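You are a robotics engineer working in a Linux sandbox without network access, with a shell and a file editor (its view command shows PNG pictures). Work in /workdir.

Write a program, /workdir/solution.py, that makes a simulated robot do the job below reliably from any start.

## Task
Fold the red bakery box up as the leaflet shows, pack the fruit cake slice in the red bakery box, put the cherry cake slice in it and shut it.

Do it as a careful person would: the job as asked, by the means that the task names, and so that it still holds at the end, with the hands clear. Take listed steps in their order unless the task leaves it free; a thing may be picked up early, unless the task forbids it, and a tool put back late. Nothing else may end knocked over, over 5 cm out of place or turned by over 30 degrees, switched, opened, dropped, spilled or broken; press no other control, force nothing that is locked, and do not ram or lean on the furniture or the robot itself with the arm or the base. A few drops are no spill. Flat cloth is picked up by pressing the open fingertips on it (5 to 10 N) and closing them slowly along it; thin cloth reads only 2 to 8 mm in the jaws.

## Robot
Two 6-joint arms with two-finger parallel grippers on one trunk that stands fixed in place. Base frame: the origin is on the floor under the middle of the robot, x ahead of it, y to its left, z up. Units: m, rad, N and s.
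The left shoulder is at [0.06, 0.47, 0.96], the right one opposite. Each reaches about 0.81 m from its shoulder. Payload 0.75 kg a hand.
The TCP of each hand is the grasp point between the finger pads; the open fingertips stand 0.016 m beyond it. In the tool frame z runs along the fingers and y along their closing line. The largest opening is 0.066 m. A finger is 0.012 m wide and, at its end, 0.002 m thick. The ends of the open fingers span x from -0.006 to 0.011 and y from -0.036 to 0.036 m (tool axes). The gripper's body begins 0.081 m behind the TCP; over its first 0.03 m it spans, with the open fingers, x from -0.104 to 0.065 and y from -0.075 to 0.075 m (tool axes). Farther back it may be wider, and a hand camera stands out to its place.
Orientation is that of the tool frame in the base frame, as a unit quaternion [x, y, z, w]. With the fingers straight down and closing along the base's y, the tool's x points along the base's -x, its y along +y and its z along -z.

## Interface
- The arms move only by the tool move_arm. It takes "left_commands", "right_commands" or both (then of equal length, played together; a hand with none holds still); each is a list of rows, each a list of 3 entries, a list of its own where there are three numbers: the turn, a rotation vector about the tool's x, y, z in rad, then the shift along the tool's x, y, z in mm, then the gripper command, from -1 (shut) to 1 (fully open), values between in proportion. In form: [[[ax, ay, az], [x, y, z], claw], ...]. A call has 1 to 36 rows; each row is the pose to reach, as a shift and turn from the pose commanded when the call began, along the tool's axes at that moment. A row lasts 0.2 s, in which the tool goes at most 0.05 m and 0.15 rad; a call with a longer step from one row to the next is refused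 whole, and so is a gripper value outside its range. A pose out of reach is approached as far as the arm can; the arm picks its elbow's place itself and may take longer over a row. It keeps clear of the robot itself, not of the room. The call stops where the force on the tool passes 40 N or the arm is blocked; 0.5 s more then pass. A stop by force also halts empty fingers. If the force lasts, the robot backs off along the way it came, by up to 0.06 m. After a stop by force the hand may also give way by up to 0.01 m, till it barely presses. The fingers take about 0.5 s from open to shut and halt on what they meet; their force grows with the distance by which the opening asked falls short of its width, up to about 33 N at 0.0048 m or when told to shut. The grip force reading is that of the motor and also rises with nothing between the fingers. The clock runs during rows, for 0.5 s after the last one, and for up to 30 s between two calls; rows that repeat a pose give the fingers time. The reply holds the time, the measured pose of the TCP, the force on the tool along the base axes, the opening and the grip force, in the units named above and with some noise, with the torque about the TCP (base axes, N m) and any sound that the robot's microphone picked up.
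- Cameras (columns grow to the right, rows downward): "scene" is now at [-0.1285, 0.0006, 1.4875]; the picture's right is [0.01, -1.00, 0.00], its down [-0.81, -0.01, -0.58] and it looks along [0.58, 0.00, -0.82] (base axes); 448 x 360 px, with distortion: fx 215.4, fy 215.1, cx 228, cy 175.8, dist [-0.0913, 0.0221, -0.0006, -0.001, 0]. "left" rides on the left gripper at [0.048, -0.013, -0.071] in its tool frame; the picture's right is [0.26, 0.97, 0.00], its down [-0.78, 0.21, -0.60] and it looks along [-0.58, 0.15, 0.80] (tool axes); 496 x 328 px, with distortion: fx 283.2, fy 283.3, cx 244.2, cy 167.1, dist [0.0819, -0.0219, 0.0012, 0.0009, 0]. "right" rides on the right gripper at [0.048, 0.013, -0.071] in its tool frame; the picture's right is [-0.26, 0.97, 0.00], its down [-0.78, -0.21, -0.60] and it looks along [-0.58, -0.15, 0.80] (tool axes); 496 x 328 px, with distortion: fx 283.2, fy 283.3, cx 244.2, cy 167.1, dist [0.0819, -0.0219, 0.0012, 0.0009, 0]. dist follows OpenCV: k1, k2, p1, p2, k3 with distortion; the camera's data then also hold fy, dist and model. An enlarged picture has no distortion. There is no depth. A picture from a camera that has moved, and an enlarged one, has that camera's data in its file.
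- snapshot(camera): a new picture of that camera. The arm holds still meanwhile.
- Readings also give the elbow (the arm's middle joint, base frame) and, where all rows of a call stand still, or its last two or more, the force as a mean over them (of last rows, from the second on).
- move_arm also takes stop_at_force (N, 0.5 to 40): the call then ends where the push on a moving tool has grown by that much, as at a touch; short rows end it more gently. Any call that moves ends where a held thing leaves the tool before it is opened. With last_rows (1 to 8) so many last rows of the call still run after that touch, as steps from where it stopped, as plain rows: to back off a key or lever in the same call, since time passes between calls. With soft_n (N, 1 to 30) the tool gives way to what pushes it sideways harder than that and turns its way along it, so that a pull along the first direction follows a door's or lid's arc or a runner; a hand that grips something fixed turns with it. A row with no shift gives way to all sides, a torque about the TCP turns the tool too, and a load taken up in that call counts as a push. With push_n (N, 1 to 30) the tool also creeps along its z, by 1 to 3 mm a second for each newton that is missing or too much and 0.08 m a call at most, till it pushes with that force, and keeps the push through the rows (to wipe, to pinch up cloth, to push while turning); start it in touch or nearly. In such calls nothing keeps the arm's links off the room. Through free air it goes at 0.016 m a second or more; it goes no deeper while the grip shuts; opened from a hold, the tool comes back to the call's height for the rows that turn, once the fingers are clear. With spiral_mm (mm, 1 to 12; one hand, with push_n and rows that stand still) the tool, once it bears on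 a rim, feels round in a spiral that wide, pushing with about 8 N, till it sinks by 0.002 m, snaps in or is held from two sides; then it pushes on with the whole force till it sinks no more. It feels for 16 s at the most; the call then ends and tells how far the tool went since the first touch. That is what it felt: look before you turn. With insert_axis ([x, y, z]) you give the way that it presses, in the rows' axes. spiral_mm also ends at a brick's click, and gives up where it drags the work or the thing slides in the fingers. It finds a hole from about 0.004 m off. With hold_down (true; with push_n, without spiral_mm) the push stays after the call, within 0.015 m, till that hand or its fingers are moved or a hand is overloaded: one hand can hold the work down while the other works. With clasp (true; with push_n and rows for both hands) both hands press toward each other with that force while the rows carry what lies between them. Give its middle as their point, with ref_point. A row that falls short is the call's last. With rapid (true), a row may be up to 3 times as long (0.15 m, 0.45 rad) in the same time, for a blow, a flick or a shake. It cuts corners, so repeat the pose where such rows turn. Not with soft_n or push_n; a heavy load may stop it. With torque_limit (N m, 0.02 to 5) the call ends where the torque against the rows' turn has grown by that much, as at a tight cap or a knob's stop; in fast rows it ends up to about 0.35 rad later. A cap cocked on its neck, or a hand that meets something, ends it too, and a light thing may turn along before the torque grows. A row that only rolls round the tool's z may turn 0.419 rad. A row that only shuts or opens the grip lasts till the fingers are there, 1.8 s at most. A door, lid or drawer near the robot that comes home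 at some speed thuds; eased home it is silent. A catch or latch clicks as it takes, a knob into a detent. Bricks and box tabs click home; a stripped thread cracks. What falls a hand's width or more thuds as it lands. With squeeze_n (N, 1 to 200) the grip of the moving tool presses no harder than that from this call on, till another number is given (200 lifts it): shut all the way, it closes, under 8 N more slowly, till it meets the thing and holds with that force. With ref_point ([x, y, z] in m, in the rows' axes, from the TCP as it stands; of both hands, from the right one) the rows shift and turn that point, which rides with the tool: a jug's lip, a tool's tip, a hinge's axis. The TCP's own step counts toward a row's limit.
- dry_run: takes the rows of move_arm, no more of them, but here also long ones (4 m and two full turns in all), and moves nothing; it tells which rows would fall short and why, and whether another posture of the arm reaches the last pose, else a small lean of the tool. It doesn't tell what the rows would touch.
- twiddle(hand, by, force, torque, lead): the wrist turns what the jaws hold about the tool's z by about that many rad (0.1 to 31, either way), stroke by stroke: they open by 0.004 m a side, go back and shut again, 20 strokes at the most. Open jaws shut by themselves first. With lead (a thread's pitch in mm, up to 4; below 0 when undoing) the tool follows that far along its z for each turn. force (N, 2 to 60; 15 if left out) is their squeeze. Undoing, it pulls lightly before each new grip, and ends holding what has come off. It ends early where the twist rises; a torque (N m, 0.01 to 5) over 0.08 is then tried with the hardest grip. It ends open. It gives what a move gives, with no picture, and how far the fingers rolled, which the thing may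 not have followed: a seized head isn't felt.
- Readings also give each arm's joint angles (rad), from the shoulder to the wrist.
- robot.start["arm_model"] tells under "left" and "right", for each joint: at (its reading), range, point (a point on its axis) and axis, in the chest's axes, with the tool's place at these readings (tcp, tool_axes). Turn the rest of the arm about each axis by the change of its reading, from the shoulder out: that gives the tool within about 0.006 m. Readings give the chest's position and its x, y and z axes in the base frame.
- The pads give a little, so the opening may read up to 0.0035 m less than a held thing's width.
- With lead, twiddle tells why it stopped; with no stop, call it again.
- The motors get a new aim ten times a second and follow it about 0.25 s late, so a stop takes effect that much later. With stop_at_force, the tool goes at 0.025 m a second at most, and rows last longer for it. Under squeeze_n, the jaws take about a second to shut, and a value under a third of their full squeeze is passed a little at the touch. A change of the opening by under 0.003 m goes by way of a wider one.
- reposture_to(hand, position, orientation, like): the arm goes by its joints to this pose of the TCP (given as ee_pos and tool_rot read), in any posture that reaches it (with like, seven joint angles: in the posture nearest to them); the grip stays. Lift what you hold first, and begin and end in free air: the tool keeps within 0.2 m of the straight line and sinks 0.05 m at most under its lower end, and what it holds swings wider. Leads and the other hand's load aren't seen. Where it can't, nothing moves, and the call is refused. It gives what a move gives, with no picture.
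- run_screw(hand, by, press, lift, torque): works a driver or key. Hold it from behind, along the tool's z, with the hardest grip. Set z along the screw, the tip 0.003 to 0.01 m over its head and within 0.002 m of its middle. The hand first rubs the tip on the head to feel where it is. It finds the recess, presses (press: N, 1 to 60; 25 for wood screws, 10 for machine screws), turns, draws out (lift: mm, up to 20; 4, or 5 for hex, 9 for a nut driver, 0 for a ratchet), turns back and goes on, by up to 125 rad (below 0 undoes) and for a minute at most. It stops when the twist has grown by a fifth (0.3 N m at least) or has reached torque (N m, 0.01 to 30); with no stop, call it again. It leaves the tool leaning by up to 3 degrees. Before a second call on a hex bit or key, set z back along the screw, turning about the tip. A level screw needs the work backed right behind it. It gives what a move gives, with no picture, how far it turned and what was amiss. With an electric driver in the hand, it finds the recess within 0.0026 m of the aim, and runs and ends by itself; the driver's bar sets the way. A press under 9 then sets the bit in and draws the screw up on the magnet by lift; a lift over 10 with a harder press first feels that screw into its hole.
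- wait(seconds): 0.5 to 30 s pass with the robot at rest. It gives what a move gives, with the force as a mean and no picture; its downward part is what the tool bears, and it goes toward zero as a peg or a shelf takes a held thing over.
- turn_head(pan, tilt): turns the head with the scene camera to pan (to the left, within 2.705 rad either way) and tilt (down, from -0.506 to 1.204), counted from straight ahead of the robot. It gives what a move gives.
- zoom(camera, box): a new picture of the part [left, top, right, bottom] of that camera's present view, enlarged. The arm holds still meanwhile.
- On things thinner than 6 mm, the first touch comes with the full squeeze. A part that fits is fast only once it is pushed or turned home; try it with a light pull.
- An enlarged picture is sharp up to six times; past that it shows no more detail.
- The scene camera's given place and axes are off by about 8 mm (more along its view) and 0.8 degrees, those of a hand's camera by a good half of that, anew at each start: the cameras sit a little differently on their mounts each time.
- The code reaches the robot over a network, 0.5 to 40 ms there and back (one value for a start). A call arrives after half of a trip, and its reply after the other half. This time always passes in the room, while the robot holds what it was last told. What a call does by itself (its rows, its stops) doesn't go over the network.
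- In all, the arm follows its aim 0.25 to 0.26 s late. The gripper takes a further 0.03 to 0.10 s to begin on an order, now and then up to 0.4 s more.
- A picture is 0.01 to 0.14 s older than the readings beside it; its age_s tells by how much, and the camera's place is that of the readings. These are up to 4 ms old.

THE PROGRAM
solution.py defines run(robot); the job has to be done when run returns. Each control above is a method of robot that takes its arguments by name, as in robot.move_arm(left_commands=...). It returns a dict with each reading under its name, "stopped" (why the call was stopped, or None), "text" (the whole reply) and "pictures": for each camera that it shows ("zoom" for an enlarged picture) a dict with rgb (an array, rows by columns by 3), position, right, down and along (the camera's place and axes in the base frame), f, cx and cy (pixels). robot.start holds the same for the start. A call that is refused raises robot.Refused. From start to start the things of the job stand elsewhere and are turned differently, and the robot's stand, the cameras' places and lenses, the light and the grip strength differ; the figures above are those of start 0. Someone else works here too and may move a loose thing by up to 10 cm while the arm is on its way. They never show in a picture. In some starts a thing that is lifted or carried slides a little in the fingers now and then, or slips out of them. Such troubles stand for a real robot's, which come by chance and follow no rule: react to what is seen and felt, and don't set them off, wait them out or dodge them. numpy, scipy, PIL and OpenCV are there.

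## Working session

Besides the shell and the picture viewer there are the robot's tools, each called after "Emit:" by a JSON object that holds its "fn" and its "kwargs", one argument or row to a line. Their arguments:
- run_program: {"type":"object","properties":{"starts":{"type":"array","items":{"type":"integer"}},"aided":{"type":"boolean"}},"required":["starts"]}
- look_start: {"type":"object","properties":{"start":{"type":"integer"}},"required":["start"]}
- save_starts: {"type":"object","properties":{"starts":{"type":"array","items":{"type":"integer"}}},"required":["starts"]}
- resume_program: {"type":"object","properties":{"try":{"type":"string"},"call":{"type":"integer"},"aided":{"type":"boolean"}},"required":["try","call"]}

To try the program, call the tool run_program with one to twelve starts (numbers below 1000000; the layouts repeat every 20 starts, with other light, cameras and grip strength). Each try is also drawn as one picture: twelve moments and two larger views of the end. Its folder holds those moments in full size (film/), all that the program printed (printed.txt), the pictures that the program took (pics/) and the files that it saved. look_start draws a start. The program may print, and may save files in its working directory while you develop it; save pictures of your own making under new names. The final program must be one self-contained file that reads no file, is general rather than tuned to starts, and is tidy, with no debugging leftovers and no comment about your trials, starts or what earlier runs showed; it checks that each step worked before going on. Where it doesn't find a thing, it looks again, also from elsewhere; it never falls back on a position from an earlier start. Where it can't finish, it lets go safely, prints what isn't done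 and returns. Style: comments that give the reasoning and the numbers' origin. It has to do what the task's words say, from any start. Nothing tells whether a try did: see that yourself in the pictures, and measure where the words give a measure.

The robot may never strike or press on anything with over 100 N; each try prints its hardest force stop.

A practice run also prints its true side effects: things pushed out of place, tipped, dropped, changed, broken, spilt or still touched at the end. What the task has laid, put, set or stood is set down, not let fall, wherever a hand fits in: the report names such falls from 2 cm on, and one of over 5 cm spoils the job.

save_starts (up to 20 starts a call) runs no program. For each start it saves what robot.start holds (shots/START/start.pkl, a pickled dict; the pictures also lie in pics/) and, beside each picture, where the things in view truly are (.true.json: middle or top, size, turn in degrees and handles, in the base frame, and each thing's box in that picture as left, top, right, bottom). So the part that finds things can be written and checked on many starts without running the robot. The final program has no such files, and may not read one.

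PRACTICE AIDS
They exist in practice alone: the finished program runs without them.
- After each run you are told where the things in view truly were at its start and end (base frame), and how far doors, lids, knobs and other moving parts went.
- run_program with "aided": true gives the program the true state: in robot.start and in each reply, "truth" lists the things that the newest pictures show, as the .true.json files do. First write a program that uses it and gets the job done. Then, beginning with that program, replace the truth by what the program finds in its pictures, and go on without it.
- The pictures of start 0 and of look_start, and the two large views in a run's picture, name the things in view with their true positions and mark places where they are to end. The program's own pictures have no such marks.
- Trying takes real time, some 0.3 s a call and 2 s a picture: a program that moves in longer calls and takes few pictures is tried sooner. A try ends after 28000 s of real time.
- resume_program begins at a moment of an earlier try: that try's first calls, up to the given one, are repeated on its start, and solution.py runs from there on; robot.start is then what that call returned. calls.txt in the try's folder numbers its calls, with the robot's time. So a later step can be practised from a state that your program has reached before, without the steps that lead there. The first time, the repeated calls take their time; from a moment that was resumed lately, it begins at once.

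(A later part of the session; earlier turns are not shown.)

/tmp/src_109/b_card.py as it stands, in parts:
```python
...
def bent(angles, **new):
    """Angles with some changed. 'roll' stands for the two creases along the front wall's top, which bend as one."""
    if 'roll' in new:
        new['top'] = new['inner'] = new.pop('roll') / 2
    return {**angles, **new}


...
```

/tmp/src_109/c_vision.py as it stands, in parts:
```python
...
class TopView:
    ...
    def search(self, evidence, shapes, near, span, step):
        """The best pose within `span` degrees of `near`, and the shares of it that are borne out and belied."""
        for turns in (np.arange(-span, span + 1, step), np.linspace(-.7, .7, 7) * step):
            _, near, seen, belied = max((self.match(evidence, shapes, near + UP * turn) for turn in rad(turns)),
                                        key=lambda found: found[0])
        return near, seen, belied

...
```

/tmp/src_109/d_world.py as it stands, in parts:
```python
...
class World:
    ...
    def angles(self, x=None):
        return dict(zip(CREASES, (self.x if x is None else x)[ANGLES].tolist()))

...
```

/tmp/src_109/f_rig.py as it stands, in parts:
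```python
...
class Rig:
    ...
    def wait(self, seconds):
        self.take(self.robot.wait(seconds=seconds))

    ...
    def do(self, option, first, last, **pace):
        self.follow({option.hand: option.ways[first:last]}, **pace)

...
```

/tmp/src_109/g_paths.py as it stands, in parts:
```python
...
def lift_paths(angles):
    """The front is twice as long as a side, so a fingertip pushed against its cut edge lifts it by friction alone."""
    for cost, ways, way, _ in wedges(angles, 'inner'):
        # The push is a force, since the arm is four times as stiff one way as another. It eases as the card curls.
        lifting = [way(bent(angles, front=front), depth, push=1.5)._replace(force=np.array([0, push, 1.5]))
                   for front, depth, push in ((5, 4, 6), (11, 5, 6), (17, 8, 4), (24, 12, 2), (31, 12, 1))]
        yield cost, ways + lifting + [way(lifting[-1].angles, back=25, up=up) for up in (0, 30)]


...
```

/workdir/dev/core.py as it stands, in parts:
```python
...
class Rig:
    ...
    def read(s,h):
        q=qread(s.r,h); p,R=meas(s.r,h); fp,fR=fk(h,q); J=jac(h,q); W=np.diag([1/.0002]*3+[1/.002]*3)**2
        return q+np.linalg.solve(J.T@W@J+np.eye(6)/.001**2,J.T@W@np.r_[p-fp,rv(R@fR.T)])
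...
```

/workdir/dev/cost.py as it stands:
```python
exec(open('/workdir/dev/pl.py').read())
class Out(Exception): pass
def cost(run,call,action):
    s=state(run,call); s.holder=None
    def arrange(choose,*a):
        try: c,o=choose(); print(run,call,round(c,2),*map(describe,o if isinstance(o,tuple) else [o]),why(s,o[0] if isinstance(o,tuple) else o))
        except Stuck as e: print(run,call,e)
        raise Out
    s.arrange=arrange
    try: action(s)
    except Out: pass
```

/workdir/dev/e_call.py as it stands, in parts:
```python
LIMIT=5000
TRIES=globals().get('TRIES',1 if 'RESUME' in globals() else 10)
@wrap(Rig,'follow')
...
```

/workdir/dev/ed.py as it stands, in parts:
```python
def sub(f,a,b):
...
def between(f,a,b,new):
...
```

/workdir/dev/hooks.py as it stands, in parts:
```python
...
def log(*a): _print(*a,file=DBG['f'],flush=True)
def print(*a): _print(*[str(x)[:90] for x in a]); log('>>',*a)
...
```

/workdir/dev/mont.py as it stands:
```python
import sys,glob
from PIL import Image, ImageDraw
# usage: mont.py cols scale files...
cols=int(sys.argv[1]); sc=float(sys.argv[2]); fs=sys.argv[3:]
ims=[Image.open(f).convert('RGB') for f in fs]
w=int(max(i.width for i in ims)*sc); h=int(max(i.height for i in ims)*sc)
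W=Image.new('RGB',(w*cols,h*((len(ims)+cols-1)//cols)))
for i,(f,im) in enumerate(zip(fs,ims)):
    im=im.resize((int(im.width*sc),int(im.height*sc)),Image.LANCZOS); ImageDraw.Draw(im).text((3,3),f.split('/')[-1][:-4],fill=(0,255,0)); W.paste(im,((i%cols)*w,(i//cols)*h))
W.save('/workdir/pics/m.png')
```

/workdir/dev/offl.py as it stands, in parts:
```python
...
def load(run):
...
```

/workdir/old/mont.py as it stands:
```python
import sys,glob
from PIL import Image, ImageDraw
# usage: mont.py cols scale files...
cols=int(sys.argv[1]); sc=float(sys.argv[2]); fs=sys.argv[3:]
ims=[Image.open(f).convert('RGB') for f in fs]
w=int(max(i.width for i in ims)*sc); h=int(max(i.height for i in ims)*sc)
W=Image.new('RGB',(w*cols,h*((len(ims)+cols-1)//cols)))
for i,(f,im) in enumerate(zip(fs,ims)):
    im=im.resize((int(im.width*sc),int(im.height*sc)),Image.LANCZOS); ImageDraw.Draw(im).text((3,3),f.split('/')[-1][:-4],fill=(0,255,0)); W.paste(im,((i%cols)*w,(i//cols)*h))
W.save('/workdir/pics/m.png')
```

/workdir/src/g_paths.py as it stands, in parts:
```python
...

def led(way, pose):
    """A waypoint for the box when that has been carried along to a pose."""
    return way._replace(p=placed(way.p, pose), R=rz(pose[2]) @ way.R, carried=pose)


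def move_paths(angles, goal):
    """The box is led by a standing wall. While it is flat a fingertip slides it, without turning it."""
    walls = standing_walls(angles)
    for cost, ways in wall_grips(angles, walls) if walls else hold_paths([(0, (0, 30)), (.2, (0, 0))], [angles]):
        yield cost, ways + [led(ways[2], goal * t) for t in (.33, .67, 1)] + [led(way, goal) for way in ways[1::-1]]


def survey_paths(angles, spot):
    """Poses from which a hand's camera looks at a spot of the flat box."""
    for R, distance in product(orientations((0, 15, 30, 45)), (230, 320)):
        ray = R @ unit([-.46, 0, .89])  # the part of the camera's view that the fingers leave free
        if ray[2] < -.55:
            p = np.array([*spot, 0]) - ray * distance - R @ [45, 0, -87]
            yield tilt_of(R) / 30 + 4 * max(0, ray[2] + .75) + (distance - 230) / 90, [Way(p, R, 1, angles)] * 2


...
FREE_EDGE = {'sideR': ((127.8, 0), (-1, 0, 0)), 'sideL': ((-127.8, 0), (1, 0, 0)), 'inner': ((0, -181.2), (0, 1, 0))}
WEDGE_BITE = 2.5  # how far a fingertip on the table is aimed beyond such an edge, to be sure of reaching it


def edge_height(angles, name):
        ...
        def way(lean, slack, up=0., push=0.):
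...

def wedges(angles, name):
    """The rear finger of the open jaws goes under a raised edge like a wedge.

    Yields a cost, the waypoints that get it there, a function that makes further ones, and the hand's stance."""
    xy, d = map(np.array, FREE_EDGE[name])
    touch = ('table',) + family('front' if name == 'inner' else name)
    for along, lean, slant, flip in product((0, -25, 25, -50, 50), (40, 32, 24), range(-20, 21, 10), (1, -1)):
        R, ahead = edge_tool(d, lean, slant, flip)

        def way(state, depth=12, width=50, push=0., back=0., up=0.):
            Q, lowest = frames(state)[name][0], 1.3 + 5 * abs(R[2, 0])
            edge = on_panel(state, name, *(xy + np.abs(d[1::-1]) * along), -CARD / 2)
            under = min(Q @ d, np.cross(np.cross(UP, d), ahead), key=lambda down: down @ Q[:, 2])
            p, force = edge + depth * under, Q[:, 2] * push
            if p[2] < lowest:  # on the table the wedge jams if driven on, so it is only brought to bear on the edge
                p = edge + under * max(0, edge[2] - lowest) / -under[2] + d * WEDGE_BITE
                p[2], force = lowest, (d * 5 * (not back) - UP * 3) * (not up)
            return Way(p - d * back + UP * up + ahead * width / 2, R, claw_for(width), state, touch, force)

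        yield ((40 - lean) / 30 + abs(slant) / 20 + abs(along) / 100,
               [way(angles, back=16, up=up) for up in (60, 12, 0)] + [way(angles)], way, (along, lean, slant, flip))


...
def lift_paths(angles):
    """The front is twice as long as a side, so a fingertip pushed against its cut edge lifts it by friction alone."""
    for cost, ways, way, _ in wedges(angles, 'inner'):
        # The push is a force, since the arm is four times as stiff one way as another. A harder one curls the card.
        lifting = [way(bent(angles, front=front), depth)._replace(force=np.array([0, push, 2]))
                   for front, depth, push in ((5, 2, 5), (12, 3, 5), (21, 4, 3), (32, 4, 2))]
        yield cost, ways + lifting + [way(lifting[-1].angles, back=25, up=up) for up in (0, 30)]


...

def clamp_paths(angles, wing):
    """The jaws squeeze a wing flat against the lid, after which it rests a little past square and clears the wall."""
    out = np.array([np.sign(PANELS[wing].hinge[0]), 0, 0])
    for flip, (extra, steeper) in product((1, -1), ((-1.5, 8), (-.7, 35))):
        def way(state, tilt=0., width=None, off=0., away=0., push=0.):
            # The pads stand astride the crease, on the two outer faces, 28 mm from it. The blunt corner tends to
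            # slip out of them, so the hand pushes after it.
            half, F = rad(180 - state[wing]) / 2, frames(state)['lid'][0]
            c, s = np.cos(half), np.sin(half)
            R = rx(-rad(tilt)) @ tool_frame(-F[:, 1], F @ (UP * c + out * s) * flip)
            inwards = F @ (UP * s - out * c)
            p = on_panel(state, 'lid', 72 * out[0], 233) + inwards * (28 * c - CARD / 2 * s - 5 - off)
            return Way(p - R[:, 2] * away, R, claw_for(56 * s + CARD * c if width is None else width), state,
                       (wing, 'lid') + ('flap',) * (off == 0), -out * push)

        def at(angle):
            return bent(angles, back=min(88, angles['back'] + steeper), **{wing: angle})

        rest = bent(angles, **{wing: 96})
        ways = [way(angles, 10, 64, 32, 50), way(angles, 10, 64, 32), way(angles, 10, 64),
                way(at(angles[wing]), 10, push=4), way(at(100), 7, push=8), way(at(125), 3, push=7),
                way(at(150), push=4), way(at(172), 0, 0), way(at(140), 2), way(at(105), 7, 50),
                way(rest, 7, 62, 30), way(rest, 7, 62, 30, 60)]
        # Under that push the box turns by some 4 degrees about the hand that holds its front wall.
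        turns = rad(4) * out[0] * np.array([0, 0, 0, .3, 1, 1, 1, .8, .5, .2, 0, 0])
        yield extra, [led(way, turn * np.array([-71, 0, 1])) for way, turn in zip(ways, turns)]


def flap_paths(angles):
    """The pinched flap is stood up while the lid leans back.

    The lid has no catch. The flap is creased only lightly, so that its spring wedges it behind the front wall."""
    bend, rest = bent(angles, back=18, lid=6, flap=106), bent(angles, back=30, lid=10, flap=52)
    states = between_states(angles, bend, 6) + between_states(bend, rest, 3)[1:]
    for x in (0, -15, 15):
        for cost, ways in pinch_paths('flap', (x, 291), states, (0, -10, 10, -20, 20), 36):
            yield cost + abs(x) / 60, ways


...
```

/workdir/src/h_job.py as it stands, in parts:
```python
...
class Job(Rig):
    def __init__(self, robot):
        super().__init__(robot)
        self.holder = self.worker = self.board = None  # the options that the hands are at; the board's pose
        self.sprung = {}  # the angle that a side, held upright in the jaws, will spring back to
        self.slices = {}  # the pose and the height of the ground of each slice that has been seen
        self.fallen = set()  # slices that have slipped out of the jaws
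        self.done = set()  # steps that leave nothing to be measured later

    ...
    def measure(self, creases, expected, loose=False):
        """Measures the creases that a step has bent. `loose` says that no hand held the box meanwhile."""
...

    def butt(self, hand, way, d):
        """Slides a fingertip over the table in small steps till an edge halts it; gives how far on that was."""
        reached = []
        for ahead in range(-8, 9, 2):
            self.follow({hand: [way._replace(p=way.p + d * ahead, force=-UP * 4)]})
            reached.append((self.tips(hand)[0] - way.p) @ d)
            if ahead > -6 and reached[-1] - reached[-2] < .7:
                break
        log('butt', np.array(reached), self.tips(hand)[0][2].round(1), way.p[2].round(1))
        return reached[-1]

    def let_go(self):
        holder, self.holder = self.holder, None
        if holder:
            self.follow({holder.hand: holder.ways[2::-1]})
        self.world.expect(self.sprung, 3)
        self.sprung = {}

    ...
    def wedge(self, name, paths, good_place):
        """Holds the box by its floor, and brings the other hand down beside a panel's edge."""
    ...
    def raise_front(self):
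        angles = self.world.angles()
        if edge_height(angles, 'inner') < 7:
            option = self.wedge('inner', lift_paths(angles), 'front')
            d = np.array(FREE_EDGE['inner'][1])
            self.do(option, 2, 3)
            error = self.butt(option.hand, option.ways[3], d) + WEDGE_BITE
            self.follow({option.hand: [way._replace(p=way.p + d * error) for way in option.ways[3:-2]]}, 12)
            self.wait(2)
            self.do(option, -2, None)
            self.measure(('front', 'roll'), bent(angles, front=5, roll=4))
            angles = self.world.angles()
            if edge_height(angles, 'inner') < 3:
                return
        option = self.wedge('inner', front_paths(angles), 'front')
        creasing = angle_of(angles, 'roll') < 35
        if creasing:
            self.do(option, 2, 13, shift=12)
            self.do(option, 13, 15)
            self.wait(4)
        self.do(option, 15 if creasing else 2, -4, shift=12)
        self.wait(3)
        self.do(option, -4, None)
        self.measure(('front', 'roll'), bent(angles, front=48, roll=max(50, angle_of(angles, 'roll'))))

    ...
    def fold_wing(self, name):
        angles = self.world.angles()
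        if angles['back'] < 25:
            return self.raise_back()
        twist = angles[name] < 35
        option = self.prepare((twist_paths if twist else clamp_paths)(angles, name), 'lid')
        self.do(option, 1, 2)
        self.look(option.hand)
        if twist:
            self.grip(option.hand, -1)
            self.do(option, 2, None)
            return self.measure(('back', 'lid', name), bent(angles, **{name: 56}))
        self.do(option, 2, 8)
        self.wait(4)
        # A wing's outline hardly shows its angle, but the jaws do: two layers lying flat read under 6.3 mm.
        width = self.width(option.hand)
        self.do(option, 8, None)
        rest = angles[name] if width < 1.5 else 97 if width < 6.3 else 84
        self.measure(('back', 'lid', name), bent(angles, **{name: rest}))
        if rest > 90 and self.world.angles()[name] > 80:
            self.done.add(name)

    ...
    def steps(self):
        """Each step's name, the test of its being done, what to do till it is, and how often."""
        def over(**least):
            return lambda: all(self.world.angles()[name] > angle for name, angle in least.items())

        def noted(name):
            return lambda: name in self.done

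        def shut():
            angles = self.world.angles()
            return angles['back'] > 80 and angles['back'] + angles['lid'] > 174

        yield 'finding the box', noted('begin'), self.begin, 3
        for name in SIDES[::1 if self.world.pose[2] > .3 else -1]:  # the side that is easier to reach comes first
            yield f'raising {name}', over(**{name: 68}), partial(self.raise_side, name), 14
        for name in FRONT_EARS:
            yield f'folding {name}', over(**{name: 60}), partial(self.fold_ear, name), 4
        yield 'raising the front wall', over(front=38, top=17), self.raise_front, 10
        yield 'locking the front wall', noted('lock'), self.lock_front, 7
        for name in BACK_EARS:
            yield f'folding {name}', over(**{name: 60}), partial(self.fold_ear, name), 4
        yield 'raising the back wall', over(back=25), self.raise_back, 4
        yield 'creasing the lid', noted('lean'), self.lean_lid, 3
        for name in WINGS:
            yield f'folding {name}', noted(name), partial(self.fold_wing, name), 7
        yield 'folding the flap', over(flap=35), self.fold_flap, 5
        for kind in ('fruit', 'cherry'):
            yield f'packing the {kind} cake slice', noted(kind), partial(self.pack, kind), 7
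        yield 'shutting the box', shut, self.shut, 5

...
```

```bash
cd /workdir; python - <<'EOF'
import re,glob
for run in ('109','110'):
    out=[]
    for d in sorted(glob.glob(f'runs/{run}_start*')):
        L=open(d+'/log.txt').read(); L=L[L.find('== creasing the lid'):L.find('== folding the flap')].split('\n')
        for a,b in zip(L,L[1:]):
            m=re.search(r'wait.* w([\d.-]+)',a); k=re.search(r'measured.*?wing[RL] (\d+)\((\d+)\)',b)
            if m and k: out.append((float(m[1]),int(k[1]),int(k[2])))
    print(run,' '.join(f'{w}:{a}({t})' for w,a,t in sorted(out)))
EOF
for d in runs/110_start*; do echo -n "${d##*start}: "; sed -n '/== folding front earL/,/== raising the front/p' $d/log.txt | grep -o "measured front.*\] \|!!.\{20\}\|plan [^ ]*\|butt.*\|wait.*" | sed 's/measured //; s/^\(front.*\)\[ *[0-9-]*\. .*/\1/; s/butt \[.*\( [^ ]*\)\]/B\1/; s/plan r[^a]*//; s/ w[0-9.]*$//; s/ r\[.*F/F/' | head -n -4 | tr '\n' '|' | cut -c1-700; echo; done
```

```text
109 0.0:55(51) 0.1:55(52) 0.1:55(53) 2.2:98(99) 2.4:97(97) 2.5:95(95) 2.5:97(97) 2.6:99(100) 2.7:98(99) 2.8:94(95) 2.8:98(100) 3.0:99(100) 3.0:99(100) 3.2:100(100) 3.4:100(100) 3.6:99(100) 3.8:98(100) 3.9:92(92) 3.9:99(100) 3.9:100(100) 4.0:99(100) 4.2:97(96) 4.3:98(100) 4.4:99(100) 4.5:100(100) 4.5:100(101) 5.6:100(100) 6.3:82(82) 16.0:71(69) 18.6:66(65)
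110 0.0:53(53) 0.0:54(52) 0.0:54(52) 0.0:54(52) 0.0:54(53) 0.0:57(52) 0.0:106(100) 0.1:52(52) 0.1:53(52) 0.1:54(52) 0.2:54(52) 0.2:94(94) 2.4:100(101) 2.7:94(94) 2.8:99(100) 2.9:97(98) 2.9:99(100) 3.5:98(101) 3.6:98(98) 3.6:100(98) 3.6:103(100) 3.7:100(100) 3.8:100(100) 3.8:100(100) 3.9:99(100) 3.9:101(100) 4.2:98(100) 4.3:99(100) 4.4:98(100) 4.4:100(101) 4.5:99(100) 5.0:97(98) 5.6:95(96) 6.3:100(100) 6.6:101(104) 6.9:101(103) 7.0:91(103) 7.0:101(104) 7.1:100(102) 7.3:90(104) 7.3:101(104) 7.4:90(104) 7.4:91(104) 12.1:76(75)
100: az90t40[0,-176,17]|B -1.6 18.2 17.4|wait F[ 2  0 -8]|front 1(1) top -1(-1) inner -1(-1) |az90t32[0,-173,15]|B -1.5 15.1 14.5|wait front=18 top=14 inner=12F[ 0 -5 -6]|front 2(3) top -1(-2) inner -0(-1) |az90t40[-25,-175,17]|B 2.1 18.7 17.4|wait front=28 top=8 inner=7F[ 3  0 -9]|front 9(9) top 0(0) inner 1(1) |az90t40[-25,-169,25]|

101: az90t40[-25,-176,17]|B -8.5 17.8 17.4|wait F[ 0  0 -9]|front -0(1) top 1(1) inner 1(1) |az90t40[-25,-175,17]|B 1.5 18.1 17.4|wait front=29 top=8 inner=7F[  0   0 -11]|front 9(10) top 1(0) inner 1(1) |az75t41[-50,-169,26]|

103: az90t40[0,-175,17]|B -1.9 17.7 17.4|wait F[ 0 -1 -8]|front 1(1) top -1(-1) inner -0(-1) |az90t40[25,-176,17]|B -4.4 18.1 17.4|wait front=17 top=15 inner=14F[-2 -5 -5]|front 1(2) top -0(-2) inner 0(-1) |az90t32[0,-173,15]|B  14.6 14.5|wait front=30 top=8 inner=6F[  0  -1 -10]|front 10(11) top 1(0) inner 1(1) |az90t40[-25,-169,27]|

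104: az90t40[0,-176,17]|!! 163 stopped in row |front -0(0) top -1(-0) inner 2(0) |az90t40[0,-176,17]|B -0.6 19.7 17.4|wait front=16 top=18 inner=15F[ 0 -4 -7]|front 2(1) top 0(3) inner 0(-2) |az90t40[-50,-174,17]|

106: az90t40[25,-176,17]|B -4.4 18.0 17.4|wait front=13 top=18 inner=15F[ 0 -5 -6]|front -0(0) top 1(3) inner 1(-2) |az90t32[25,-174,15]|B 3.5 13.9 14.5|wait front=27 top=12 inner=7F[ 1  1 -9]|front 9(10) top 3(5) inner 3(1) |az90t40[-25,-168,30]|

111: az90t40[0,-176,17]|B -1.3 17.9 17.4|wait front=18 top=16 inner=14F[ 0 -5 -6]|front 2(3) top -0(0) inner -0(-2) |az105t41[50,-174,18]|!! 191 stopped in row |

69: az90t40[0,-176,17]|B -1.4 17.9 17.4|wait F[ 2  1 -6]|front 0(1) top 0(0) inner 1(0) |az90t32[0,-173,15]|B 0.1 14.5 14.5|wait front=27 top=8 inner=7F[ 4  3 -7]|front 8(9) top 1(0) inner 1(0) |

74: az90t40[0,-176,17]|B -10.9 10.8 17.4|wait F[ 0 -1 -9]|front -1(0) top 0(-0) inner 1(0) |az90t32[0,-173,15]|B -10.9 8.1 14.5|wait F[ 1  0 -8]|front -0(0) top -0(-0) inner 0(-0) |az90t40[0,-176,17]|B -8.5 10.8 17.4|wait F[ 1 -1 -8]|front -0(0) top -0(-0) inner 0(-0) |az105t41[0,-176,18]|!! 250 stopped in row |front -1(0) top 0(-0) inner 0(-0) |az90t40[-25,-176,17]|B 4.6 12.9 17.4|wait front=30 top=8 inner=7F[ 0 -1 -9]|front 10(11) top 1(1) inner 1(1) |

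82: az90t40[-50,-176,17]|B -4.8 17.9 17.4|wait front=13 top=18 inner=15F[ 0 -4 -7]|front -0(0) top 1(3) inner 1(-2) |az90t32[-50,-173,15]|B 1.5 15.3 14.5|wait front=27 top=12 inner=7F[ 2  1 -9]|front 9(9) top 3(5) inner 3(1) |

88: az90t40[0,-175,17]|B -2.5 18.5 17.4|wait front=19 top=14 inner=13F[-2 -5 -7]|front 2(3) top -1(-2) inner -0(-1) |

92: az90t40[25,-176,17]|B -4.5 18.0 17.4|wait F[ 2  1 -7]|front 0(1) top 1(1) inner 1(1) |az105t41[25,-175,18]|B 3.2 19.1 18.0|wait front=31 top=8 inner=6F[-1 -1 -9]|front 10(11) top 1(1) inner 1(1) |

95: az90t40[-50,-176,17]|B -4.8 18.0 17.4|wait F[ 1  0 -8]|front 0(1) top -1(-1) inner -0(-1) |az90t24[-25,-172,11]|B -4.8 10.6 11.5|wait F[ 0 -1 -8]|front 1(2) top 1(1) inner 2(1) |az90t40[-50,-172,17]|
```

```bash
cd /workdir; sed -n '/== folding front earL/,/== raising the front/p' runs/110_start74/log.txt | cut -c1-170 | head -14; sed -n '/== folding front earL/,/== raising the front/p' runs/110_start104/log.txt | cut -c1-170 | head -4; ls runs/110_start74/ | grep -E "v(1[89]|20)" | tr '\n' ' '; python - <<'EOF'
exec(open('/workdir/dev/offl.py').read())
for d in sorted(glob.glob('/workdir/runs/110_start*')):
    V,M=load(d.split('/')[-1]); v=[v for v in V if v[1]=='right'][-1]
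    print(d[-8:],*[(h[0],m['position'].round(1).tolist(),np.round(m['along'],3).tolist()) for h,m in v[7].items()])
EOF
grep -n "def fit_mount" -A42 src/c_vision.py
```

```text
== folding front earL #178 t210 real 197
#178 plan r0.5/g24/az90t40[0,-176,17] l0.0/g29/az0t0[0,0,3] 0s
butt [-11.3 -11.1 -10.9] 10.8 17.4
#194 wait  r[   0 -148   73] F[ 0 -1 -9] w50.5
#203 t235 measured front -1(0) top 0(-0) inner 1(0) [380.  98.   5.] 
#203 plan r0.7/g25/az90t32[0,-173,15] l0.0/g29/az0t0[0,0,3] 1s
butt [-12.4 -11.1 -10.9] 8.1 14.5
#219 wait  r[  -2 -145   70] F[ 1  0 -8] w49.8
#225 t255 measured front -0(0) top -0(-0) inner 0(-0) [380.  98.   5.] 
#225 plan r0.8/g24/az90t40[0,-176,17] l-1.0/g29/az0t0[0,0,3] 0s
butt [-9.1 -8.5 -8.5] 10.8 17.4
#236 wait  r[  -1 -146   72] F[ 1 -1 -8] w49.8
#242 t272 measured front -0(0) top -0(-0) inner 0(-0) [381.  97.   5.] 
#242 plan r0.9/g24/az105t41[0,-176,18] l-1.0/g29/az0t0[0,0,3] 1s
== folding front earL #152 t184 real 172
#152 plan r0.5/g36/az90t40[0,-176,17] l0.0/g29/az0t0[0,0,3] 0s
!! 163 stopped in row 1 (right hand): the force on the tool passed its limit at 40 N (the readings are from after the
>> raising the front wall: stopped in row 1 (right hand): the force on the tool passed its limit at 40 N (the readings are from after the stop); the commanded pose is now
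v181_7right.jpg v182_8left.jpg v185_9right.jpg v187_0right.jpg v203_1scene.jpg v203_2scene.jpg v203_3right.jpg v206_4right.jpg v207_5left.jpg start100 ('l', [53.5, -12.3, -78.0], [-0.572, 0.153, 0.806]) ('r', [42.1, 9.8, -72.4], [-0.582, -0.156, 0.798])
start101 ('l', [47.1, -14.9, -71.2], [-0.573, 0.155, 0.804]) ('r', [49.9, 15.6, -72.1], [-0.576, -0.154, 0.803])
start103 ('l', [48.8, -17.0, -68.8], [-0.576, 0.153, 0.803]) ('r', [52.2, 12.3, -74.2], [-0.574, -0.152, 0.805])
start104 ('l', [50.2, -17.3, -76.8], [-0.572, 0.153, 0.806]) ('r', [55.7, 13.1, -69.2], [-0.573, -0.153, 0.805])
start106 ('l', [48.0, -17.8, -70.3], [-0.575, 0.154, 0.803]) ('r', [48.2, 21.6, -77.1], [-0.576, -0.152, 0.803])
start111 ('l', [54.0, -16.0, -71.6], [-0.572, 0.153, 0.806]) ('r', [46.7, 15.0, -70.1], [-0.576, -0.153, 0.803])
_start69 ('l', [42.4, -10.5, -67.6], [-0.575, 0.154, 0.803]) ('r', [53.7, 9.4, -74.0], [-0.571, -0.155, 0.806])
_start74 ('l', [44.8, -13.4, -66.6], [-0.572, 0.153, 0.806]) ('r', [44.2, 16.3, -68.9], [-0.573, -0.15, 0.806])
_start82 ('l', [42.1, -11.9, -66.4], [-0.576, 0.154, 0.803]) ('r', [50.2, 12.8, -76.5], [-0.578, -0.152, 0.802])
_start88 ('l', [48.8, -11.0, -71.9], [-0.579, 0.155, 0.801]) ('r', [44.2, 12.6, -63.1], [-0.573, -0.153, 0.805])
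_start92 ('l', [43.6, -8.9, -72.3], [-0.573, 0.154, 0.805]) ('r', [49.5, 13.8, -70.6], [-0.574, -0.152, 0.805])
_start95 ('l', [42.4, -9.2, -67.2], [-0.573, 0.154, 0.805]) ('r', [44.1, 14.6, -72.6], [-0.576, -0.152, 0.803])
98:def fit_mount(camera, width):
99-    """Corrects a hand camera's place in the tool frame by the edges of the fingers, which it always sees."""
100-    rows = []
101-    for side in (1, -1):
102-        y = width / 2 - .1
103-        for u in np.linspace(2, 30, 12):
104-            rows.append([(8.25 + .2 * u, side * (y + 1.9 + .42 * u), 15.9 - u), (.2, side * .42, -1), (1, 0, .3)])
105-            rows.append([(-1.65 - .35 * u, side * (y + .1 * u), 15.9 - u), (-.35, side * .1, -1), (0, -side, 0)])
106-        rows += [[(x, side * y, 15.9), (1, 0, 0), (0, -side, 0)] for x in np.linspace(.3, 6.3, 6)]
107-    points, tangents, outward = np.array(rows).transpose(1, 0, 2)
108-    light = np.log(smooth(camera['rgb'].max(2), .7) + 15)
109-
110-    def corrected(x):  # the mounts are off by some 4 mm and 0.3 degrees
111-        return nudged(camera, x[:3] * 4, x[3:] * .005)
112-
113-    x = np.zeros(6)
114-    for reach in (40, 25, 15, 8, 4, 3, 3):
115-        at, across = edge_normals(corrected(x), points, tangents, outward)
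116-        offsets = np.arange(-reach, reach + .01, .5)
117-        profile = sample(light, at[:, None] + across[:, None] * offsets[:, None])
118-        rise = profile[:, 2:] - profile[:, :-2]
119-        residuals = -steepest(np.exp(profile[:, 2:]) - np.exp(profile[:, :-2]), rise.argmax(1), offsets[1:-1])
120-        usable = (rise.max(1) > .1) & (at[:, 0] > 5) & (at < np.array(light.shape[::-1]) - 6).all(1)
121-        J = np.column_stack([((project(corrected(x + e * .02), points) - at) * across).sum(1) / .02 for e in np.eye(6)])
122-        x = x + robust_step(J, residuals, x, np.maximum(.6, reach / 2 * .75 ** np.arange(8)), usable)[0]
123-    return {k: corrected(x)[k] for k in ('position',) + AXES}
124-
125-
126-class Silhouette:
127-    """Rates crease angles by how well the card's outline covers the red in a picture. Where red stands before red,
128-    the pale cut edges tell instead. Unlike the fit of edges this needs no good first guess."""
129-
130-    def __init__(self, camera, angles, creases):
131-        rgb, self.camera, self.eye, self.axes = camera['rgb'], camera, camera['position'], axes_of(camera)
132-        self.f, self.centre = camera['f'] / 2, np.array([camera['cx'], camera['cy']]) / 2
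133-        self.moving = moved_by(creases)
134-        mm = camera['f'] / norm(np.vstack(card_polygons(angles, self.moving)).mean(0) - self.eye)
135-        r, g, b = smooth(rgb, .8).transpose(2, 0, 1)
136-        red, free = (r > 1.4 * g) & (g - b < .2 * (r - b)), 1 - robot_mask(rgb)  # wood and cake are yellower
137-        grid = np.stack(np.meshgrid(np.arange(rgb.shape[1] // 2), np.arange(rgb.shape[0] // 2)), -1)
138-        rays = np.dstack([(grid - self.centre) / self.f, np.ones(grid.shape[:2])])
139-        self.areas = sample((2 * np.float32(red) - 1) * free, project(camera, self.eye + rays @ self.axes.T), 0)
140-        self.areas *= (2 / mm) ** 2 * ~self.cover(angles, [n for n in NAMES if n not in self.moving])
```

```bash
cd /workdir; python dev/mont.py 2 1 runs/110_start74/v181_7right.jpg runs/110_start74/v187_0right.jpg runs/110_start104/v15[5-9]_*right.jpg runs/110_start104/v16[0-2]_*right.jpg; ls runs/110_start104/v1[56]*; sed -n 158,166p runs/110_start104/calls.txt | cut -c1-200; ls runs/110_start104/
```

```text
runs/110_start104/v152_0right.jpg
runs/110_start104/v152_8scene.jpg
runs/110_start104/v152_9scene.jpg
runs/110_start104/v155_1right.jpg
runs/110_start104/v156_2left.jpg
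runs/110_start104/v159_3right.jpg
runs/110_start104/v161_4right.jpg
runs/110_start104/v169_5scene.jpg
158 192.1 s move_arm
159 192.1 s snapshot
160 193.3 s move_arm
161 193.3 s snapshot
162 194.1 s move_arm
163 195.1 s move_arm
164 195.8 s reposture_to
165 196.5 s reposture_to
166 198.0 s move_arm
calls.txt
film
film.png
log.txt
pics
printed.txt
solution.py
states.pkl
v003_1scene.jpg
v006_2left.jpg
v007_3right.jpg
v010_4left.jpg
v011_5right.jpg
v012_6scene.jpg
v015_7right.jpg
v017_8right.jpg
v036_0scene.jpg
v036_1scene.jpg
v036_2right.jpg
v036_9scene.jpg
v039_3left.jpg
v040_4right.jpg
v043_5left.jpg
v045_6left.jpg
v052_7scene.jpg
v052_8scene.jpg
v052_9left.jpg
v056_0left.jpg
v061_1scene.jpg
v062_2left.jpg
v065_3left.jpg
v067_4left.jpg
v088_5scene.jpg
v088_6scene.jpg
v088_7scene.jpg
v088_8left.jpg
v091_9left.jpg
v092_0right.jpg
v095_1left.jpg
v097_2left.jpg
v109_3scene.jpg
v109_4scene.jpg
v109_5left.jpg
v112_6left.jpg
v117_7scene.jpg
v118_8left.jpg
v121_9right.jpg
v122_0left.jpg
v126_1right.jpg
v135_2scene.jpg
v135_3scene.jpg
v135_4right.jpg
v138_5right.jpg
v139_6left.jpg
v143_7right.jpg
v152_0right.jpg
v152_8scene.jpg
v152_9scene.jpg
v155_1right.jpg
v156_2left.jpg
v159_3right.jpg
v161_4right.jpg
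v169_5scene.jpg
v171_6scene.jpg
v171_7scene.jpg
v173_8scene.jpg
v173_9scene.jpg
v175_0scene.jpg
v175_1scene.jpg
v177_2scene.jpg
v177_3scene.jpg
v179_4scene.jpg
v179_5scene.jpg
v183_6right.jpg
v184_7left.jpg
v187_8right.jpg
v189_9right.jpg
v206_0scene.jpg
v206_1scene.jpg
v206_2right.jpg
v210_3right.jpg
v211_4left.jpg
v214_5right.jpg
v216_6right.jpg
v232_7scene.jpg
v232_8scene.jpg
v232_9right.jpg
v236_0right.jpg
v237_1left.jpg
v241_2right.jpg
v261_3left.jpg
v263_4left.jpg
v271_5scene.jpg
v271_6scene.jpg
v271_7left.jpg
v274_8left.jpg
v275_9right.jpg
v279_0left.jpg
v287_1scene.jpg
v287_2scene.jpg
v287_3left.jpg
v289_4left.jpg
v297_5scene.jpg
v297_6scene.jpg
v297_7left.jpg
v301_8left.jpg
v311_0scene.jpg
v311_1scene.jpg
v311_2left.jpg
v311_9scene.jpg
v314_3left.jpg
v315_4right.jpg
v319_5left.jpg
v326_6scene.jpg
v326_7scene.jpg
v326_8left.jpg
v328_9left.jpg
v330_0left.jpg
v335_1scene.jpg
v335_2scene.jpg
v335_3left.jpg
v337_4left.jpg
v339_5left.jpg
v346_6scene.jpg
v346_7scene.jpg
v346_8left.jpg
v348_9left.jpg
v350_0left.jpg
v357_1scene.jpg
v357_2scene.jpg
v357_3left.jpg
v359_4left.jpg
v361_5left.jpg
v368_6scene.jpg
v368_7scene.jpg
v368_8scene.jpg
v368_9left.jpg
v370_0left.jpg
v372_1left.jpg
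v380_2scene.jpg
v380_3scene.jpg
v380_4left.jpg
v383_5scene.jpg
v389_0left.jpg
v394_1scene.jpg
v395_2left.jpg
v406_4scene.jpg
v410_9scene.jpg
v423_3scene.jpg
v428_6left.jpg
v429_7right.jpg
v458_0scene.jpg
v458_8scene.jpg
v458_9scene.jpg
views.pkl
```

View /workdir/pics/m.png

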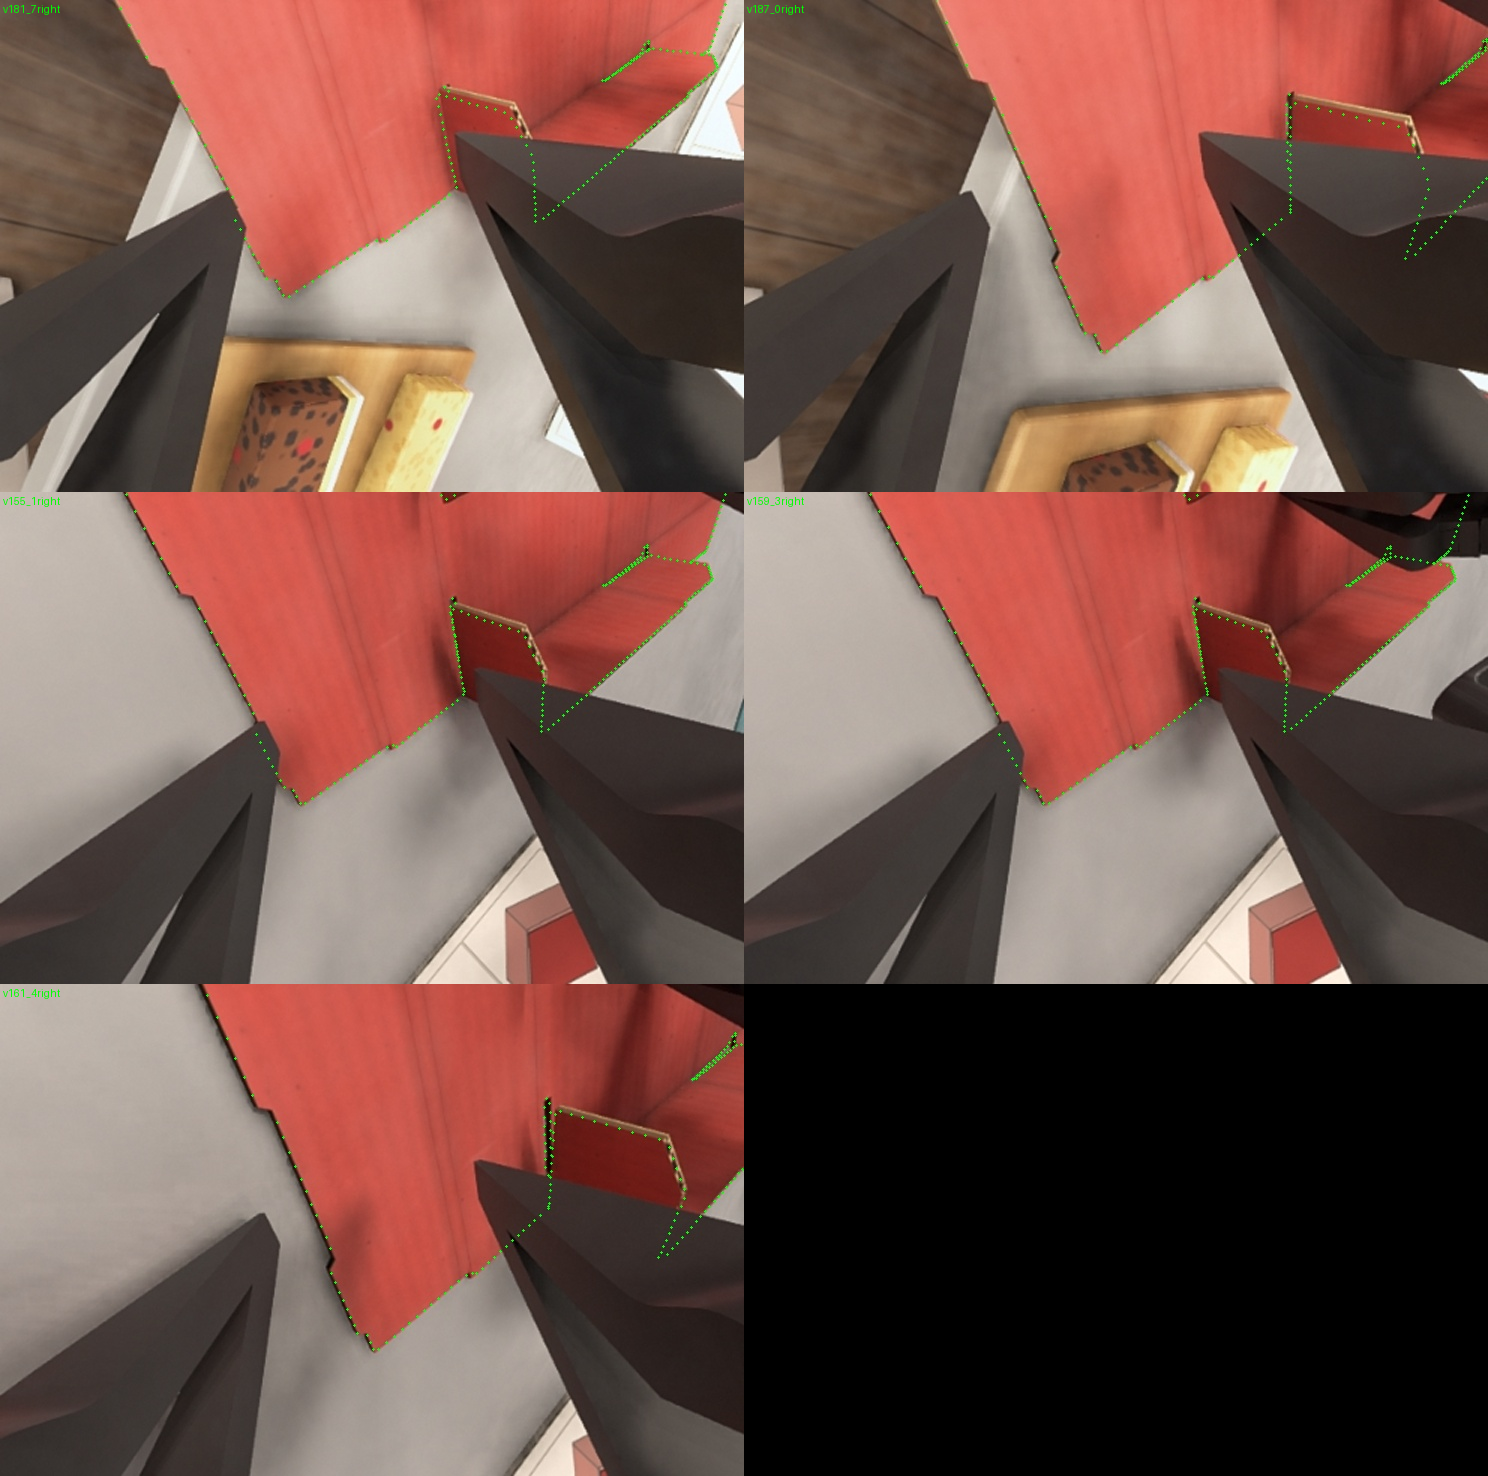

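```bash
cd /workdir; cat > /tmp/ed2.py <<'EOF'
exec(open('/workdir/dev/ed.py').read())
old=open('/tmp/src_109/g_paths.py').read()
def part(s,a,b): i=s.index(a); return s[i:s.index(b,i)]
between('g',"def clamp_paths","def flap_paths",part(old,"def clamp_paths","def flap_paths"))
between('g',"def led(way, pose)","def survey_paths",part(old,"def move_paths","def survey_paths"))
sub('g',"WEDGE_BITE = 2.5  # how far a fingertip on the table is aimed beyond such an edge, to be sure of reaching it\n","")
sub('g',"d * WEDGE_BITE","d * 2.5")
between('g',"        # The push is a force, since","        yield cost, ways + lifting","""        # The push is a force, since the arm is four times as stiff one way as another. It eases as the card curls.
        lifting = [way(bent(angles, front=front), depth)._replace(force=np.array([0, push, 1.5]))
                   for front, depth, push in ((5, 4, 6), (11, 5, 6), (17, 7, 4), (25, 8, 3), (35, 9, 2))]
""")
sub('g',"def wedges(angles, name):","def wedges(angles, name, leans=(40, 32, 24)):")
sub('g',"product((0, -25, 25, -50, 50), (40, 32, 24), range(-20, 21, 10), (1, -1))","product((0, -25, 25, -50, 50), leans, range(-20, 21, 10), (1, -1))")
sub('g',"yield ((40 - lean) / 30","yield ((leans[0] - lean) / 30")
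sub('g',"for cost, ways, way, _ in wedges(angles, 'inner'):","for cost, ways, way, _ in wedges(angles, 'inner', (50, 42, 34)):")
between('h',"    def butt(self","    def let_go","")
between('h',"        if edge_height(angles, 'inner') < 7:","        option = self.wedge('inner', front_paths","""        if edge_height(angles, 'inner') < 6:
            option = self.wedge('inner', lift_paths(angles), 'front')
            self.do(option, 2, -2, shift=12)
            self.wait(2)
            self.do(option, -2, None)
            return self.measure(('front', 'roll'), bent(angles, front=4, roll=4))
""")
sub('h',"self.raise_front, 10","self.raise_front, 14")
between('h',"        # A wing's outline hardly shows","        self.measure(('back', 'lid', name), bent(angles, **{name: rest}))","""        # A wing's outline hardly shows its angle, but the jaws do. Two layers lying flat read 2 to 7.5 mm; above 6,
        # a fresh crease may still be short of flat.
        width, flat = self.width(option.hand), 6 if angles[name] < 72 else 10
        self.do(option, 8, None)
        rest = angles[name] if width < 1.5 else 97 if width < flat else 84
""")
EOF
python /tmp/ed2.py; sh dev/build.sh dev/e_call.py; python - <<'EOF'
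exec(open('/workdir/dev/cost.py').read())
import re
for d in sorted(glob.glob('/workdir/runs/110_start*')):
    L=open(d+'/log.txt').read(); c=int(re.search(r'== folding front earL #(\d+)',L)[1])
    cost(d.split('/')[-1],c,lambda s:s.wedge('inner',lift_paths(s.world.angles()),'front'))
EOF
grep -B6 -A3 "^!!" runs/110_start95/log.txt runs/110_start100/log.txt -h | grep -v click | cut -c1-170 | head -24; sed -n '/== packing the cherry/,$p' runs/110_start88/log.txt | cut -c1-190
```

```text
== finding the box #12 t8 real 9
#12 plan l0.6/g26/az0t6[-102,0,3] 0s
#32 wait sideL=6 <r 398 180 z1 16 t0> <f 488 -145 z20 -52 t0> <c 562 -93 z20 -59 t0> l[-91   1  12] F[-8  4 11] w39.4
#37 t35 measured sideL 6(6) [406. 187.  16.]  <r 404 181 z1 16 t0>
#37 plan l0.7/g37/az0t6[-102,-14,3] 0s
#56 wait sideL=31 <r 411 181 z1 17 t0> l[-94 -14  14] F[-12   3  15] w47.7
!! 57 stopped in row 1 (left hand): the force on the tool passed its limit at 40 N (the readings are from after the 
>> raising sideL: stopped in row 1 (left hand): the force on the tool passed its limit at 40 N (the readings are from after the stop); the commanded pose is now the measu
#64 t64 measured sideR 0(0) sideL 6(12) [416. 188.  17.] sideL=12 <r 414 181 z1 17 t0>
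#66 t64 measured sideL 12(12) [416. 188.  17.] 
--
#244 t268 measured front 0(1) top -1(-1) inner -0(-1) [385. 108.   4.] 
#244 plan r1.2/g14/az90t24[-25,-172,11] l-1.0/g29/az0t0[0,0,3] 1s
butt [-11.8  -9.6  -8.2  -6.2  -5.1  -4.8] 10.6 11.5
#258 wait  r[ -26 -139   69] F[ 0 -1 -8] w49.6
#262 t286 measured front 1(2) top 1(1) inner 2(1) [385. 108.   4.] 
#262 plan r2.9/g8/az90t40[-50,-172,17] l0.7/g34/az-90t12[0,30,4] 111s
!! 273 stopped in row 26 (right hand): the held thing left the tool; the commanded pose is now the measured one
#279 wait top=99 inner=4 r[ -49 -126    3] F[ -6 -24  11] w2.2
#282 wait feR=100 feL=100 front=78 top=78 r[-49 -43  80] F[ -7 -12   5] w58.4
#288 t350 measured front 41(41) top 31(56) inner 31(1) [387. 107.   4.] feR=80 feL=79 front=41 top=56 inner=1
== raising the front wall #288 t350 real 469
#288 plan r2.3/g25/az63t22[-35,-86,66] l0.4/g31/az0t0[76,25,27] 0s
#315 plan l0.1/g62/az0t0[0,-70,56] 0s
== packing the cherry cake slice #430 t594 real 664
#430 plan l0.8/g29/az-90t48[0,215,83] r0.5/g14/az0t0[0,-71,33] r0.3/g32/az90t26[0,-34,150] l0.3/g15/az-105t25[0,88,37] 0s
swing check [(70, 70), (50, 50)]
#457 wait sideL=92 back=90 lid=87 flap=93 <r 360 18 z1 -2 t0> <f 393 22 z13 -90 t0> <c 328 23 z13 -93 t0> r[  1 -58  57] F[ -6 -11   8] w57.9
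#461 wait back=86 lid=80 r[  29 -423  347] F[9 3 2] w65.8
#463 t636 measured back 86(86) lid 83(80) flap 96(93) [364.  18.  -2.] 
#463 plan r0.0/g25/az0t0[0,-42,54] 0s
#468 wait lid=95 flap=85 r[  0 -43  49] F[ 0 -2  6] w0.1
#472 wait  r[  27 -406  352] F[11  3  4] w65.9
#474 t655 measured back 92(88) lid 90(94) flap 88(85) [362.  20.  -2.] 
== shutting the box #474 t655 real 717
END 717 655.1 {'move_arm': (250, 351), 'snapshot': (112, 60), 'zoom': (92, 41), 'wait': (20, 60)} Traceback (most recent call last):
  File "<stdin>", line 3, in <module>
NameError: name 'glob' is not defined. Did you forget to import 'glob'?
```

```bash
cd /workdir; python - <<'EOF'
exec(open('/workdir/dev/cost.py').read())
import re,glob
for d in sorted(glob.glob('/workdir/runs/110_start*')):
    L=open(d+'/log.txt').read(); c=int(re.search(r'== folding front earL #(\d+)',L)[1])
    cost(d.split('/')[-1],c,lambda s:s.wedge('inner',lift_paths(s.world.angles()),'front'))
EOF
grep -B3 -A1 "^!!.*force" runs/110_start100/log.txt runs/110_start111/log.txt -h | cut -c1-150; sed -n '/== folding front earL/,/== raising the front/p' runs/110_start111/log.txt | cut -c1-150
```

```text
110_start100 218 0.44 r0.5/g20/az90t50[0,-179,20] l0.0/g30/az0t0[0,0,3] {}
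110_start101 199 0.68 r0.8/g16/az90t50[-25,-179,20] l0.0/g25/az0t0[0,-30,3] {}
110_start103 158 0.52 r0.6/g20/az90t50[0,-178,20] l0.0/g30/az0t0[0,0,3] {}
110_start104 152 0.49 r0.6/g20/az90t50[0,-179,20] l0.0/g29/az0t0[0,0,3] {}
110_start106 208 0.81 r0.9/g18/az90t50[25,-179,20] l0.0/g37/az0t0[0,0,3] {}
110_start111 147 0.76 r0.8/g20/az90t50[0,-179,20] l0.0/g34/az0t0[0,0,3] {}
110_start69 182 0.5 r0.6/g20/az90t50[0,-179,20] l0.0/g28/az0t0[0,0,3] {}
110_start74 178 0.46 r0.5/g20/az90t50[0,-179,20] l0.0/g29/az0t0[0,0,3] {}
110_start82 233 1.19 r1.3/g18/az90t50[-50,-179,20] l0.0/g30/az0t0[0,0,3] {}
110_start88 161 0.47 r0.5/g20/az90t50[0,-178,20] l0.0/g29/az0t0[0,0,3] {}
110_start92 206 0.8 r0.9/g18/az90t50[25,-179,20] l0.0/g37/az0t0[0,0,3] {}
110_start95 219 1.0 r1.1/g16/az90t50[-25,-179,20] l0.0/g30/az0t0[0,0,3] {}
#39 t36 measured sideR 5(5) [346. 154.  32.]  <r 350 151 z1 32 t0>
#39 plan l0.7/g61/az180t6[102,-14,3] 0s
#59 wait sideR=31 <r 346 149 z1 32 t0> l[ 95 -14  15] F[ 6  3 19] w47.8
!! 60 stopped in row 1 (left hand): the force on the tool passed its limit at 40 N (the readings are from after the 
>> raising sideR: stopped in row 1 (left hand): the force on the tool passed its limit at 40 N (the readings are from after the stop); the commanded p
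== folding front earL #147 t182 real 167
#147 plan r0.9/g36/az90t40[0,-176,17] l0.0/g34/az0t0[0,0,3] 0s
butt [-11.4  -9.   -7.4  -5.5  -2.9  -1.6  -1.3] 17.9 17.4
#167 wait front=18 top=16 inner=14 r[   2 -141   74] F[ 0 -5 -6] w50.1
#171 t203 measured front 2(3) top -0(0) inner -0(-2) [358. 139.  -3.] front=3 top=0 inner=-2
#181 moved l0.5/g33/az0t0[76,0,27] [340.  70.  -8.] [339.  68.  -8.]  <r 337 68 z1 -9 t0>
#171 plan r2.9/g10/az105t41[50,-174,18] l0.5/g34/az0t0[0,30,3] 55s
!! 191 stopped in row 26 (right hand): the held thing left the tool; the commanded pose is now the measured one
!! 192 stopped (right hand): the held thing left the tool; the commanded pose is now the measured one
#197 wait front=-0 top=100 inner=3 r[  53 -124    4] F[ -8 -22   9] w2.1
#200 wait sideR=79 feR=100 feL=104 front=80 top=77 r[ 50 -43  81] F[-10 -10   5] w57.8
#209 t276 measured front 46(42) top 28(57) inner 27(1) [340.  69.  -8.] feR=79 feL=79 front=42 top=57
== raising the front wall #209 t276 real 296
```

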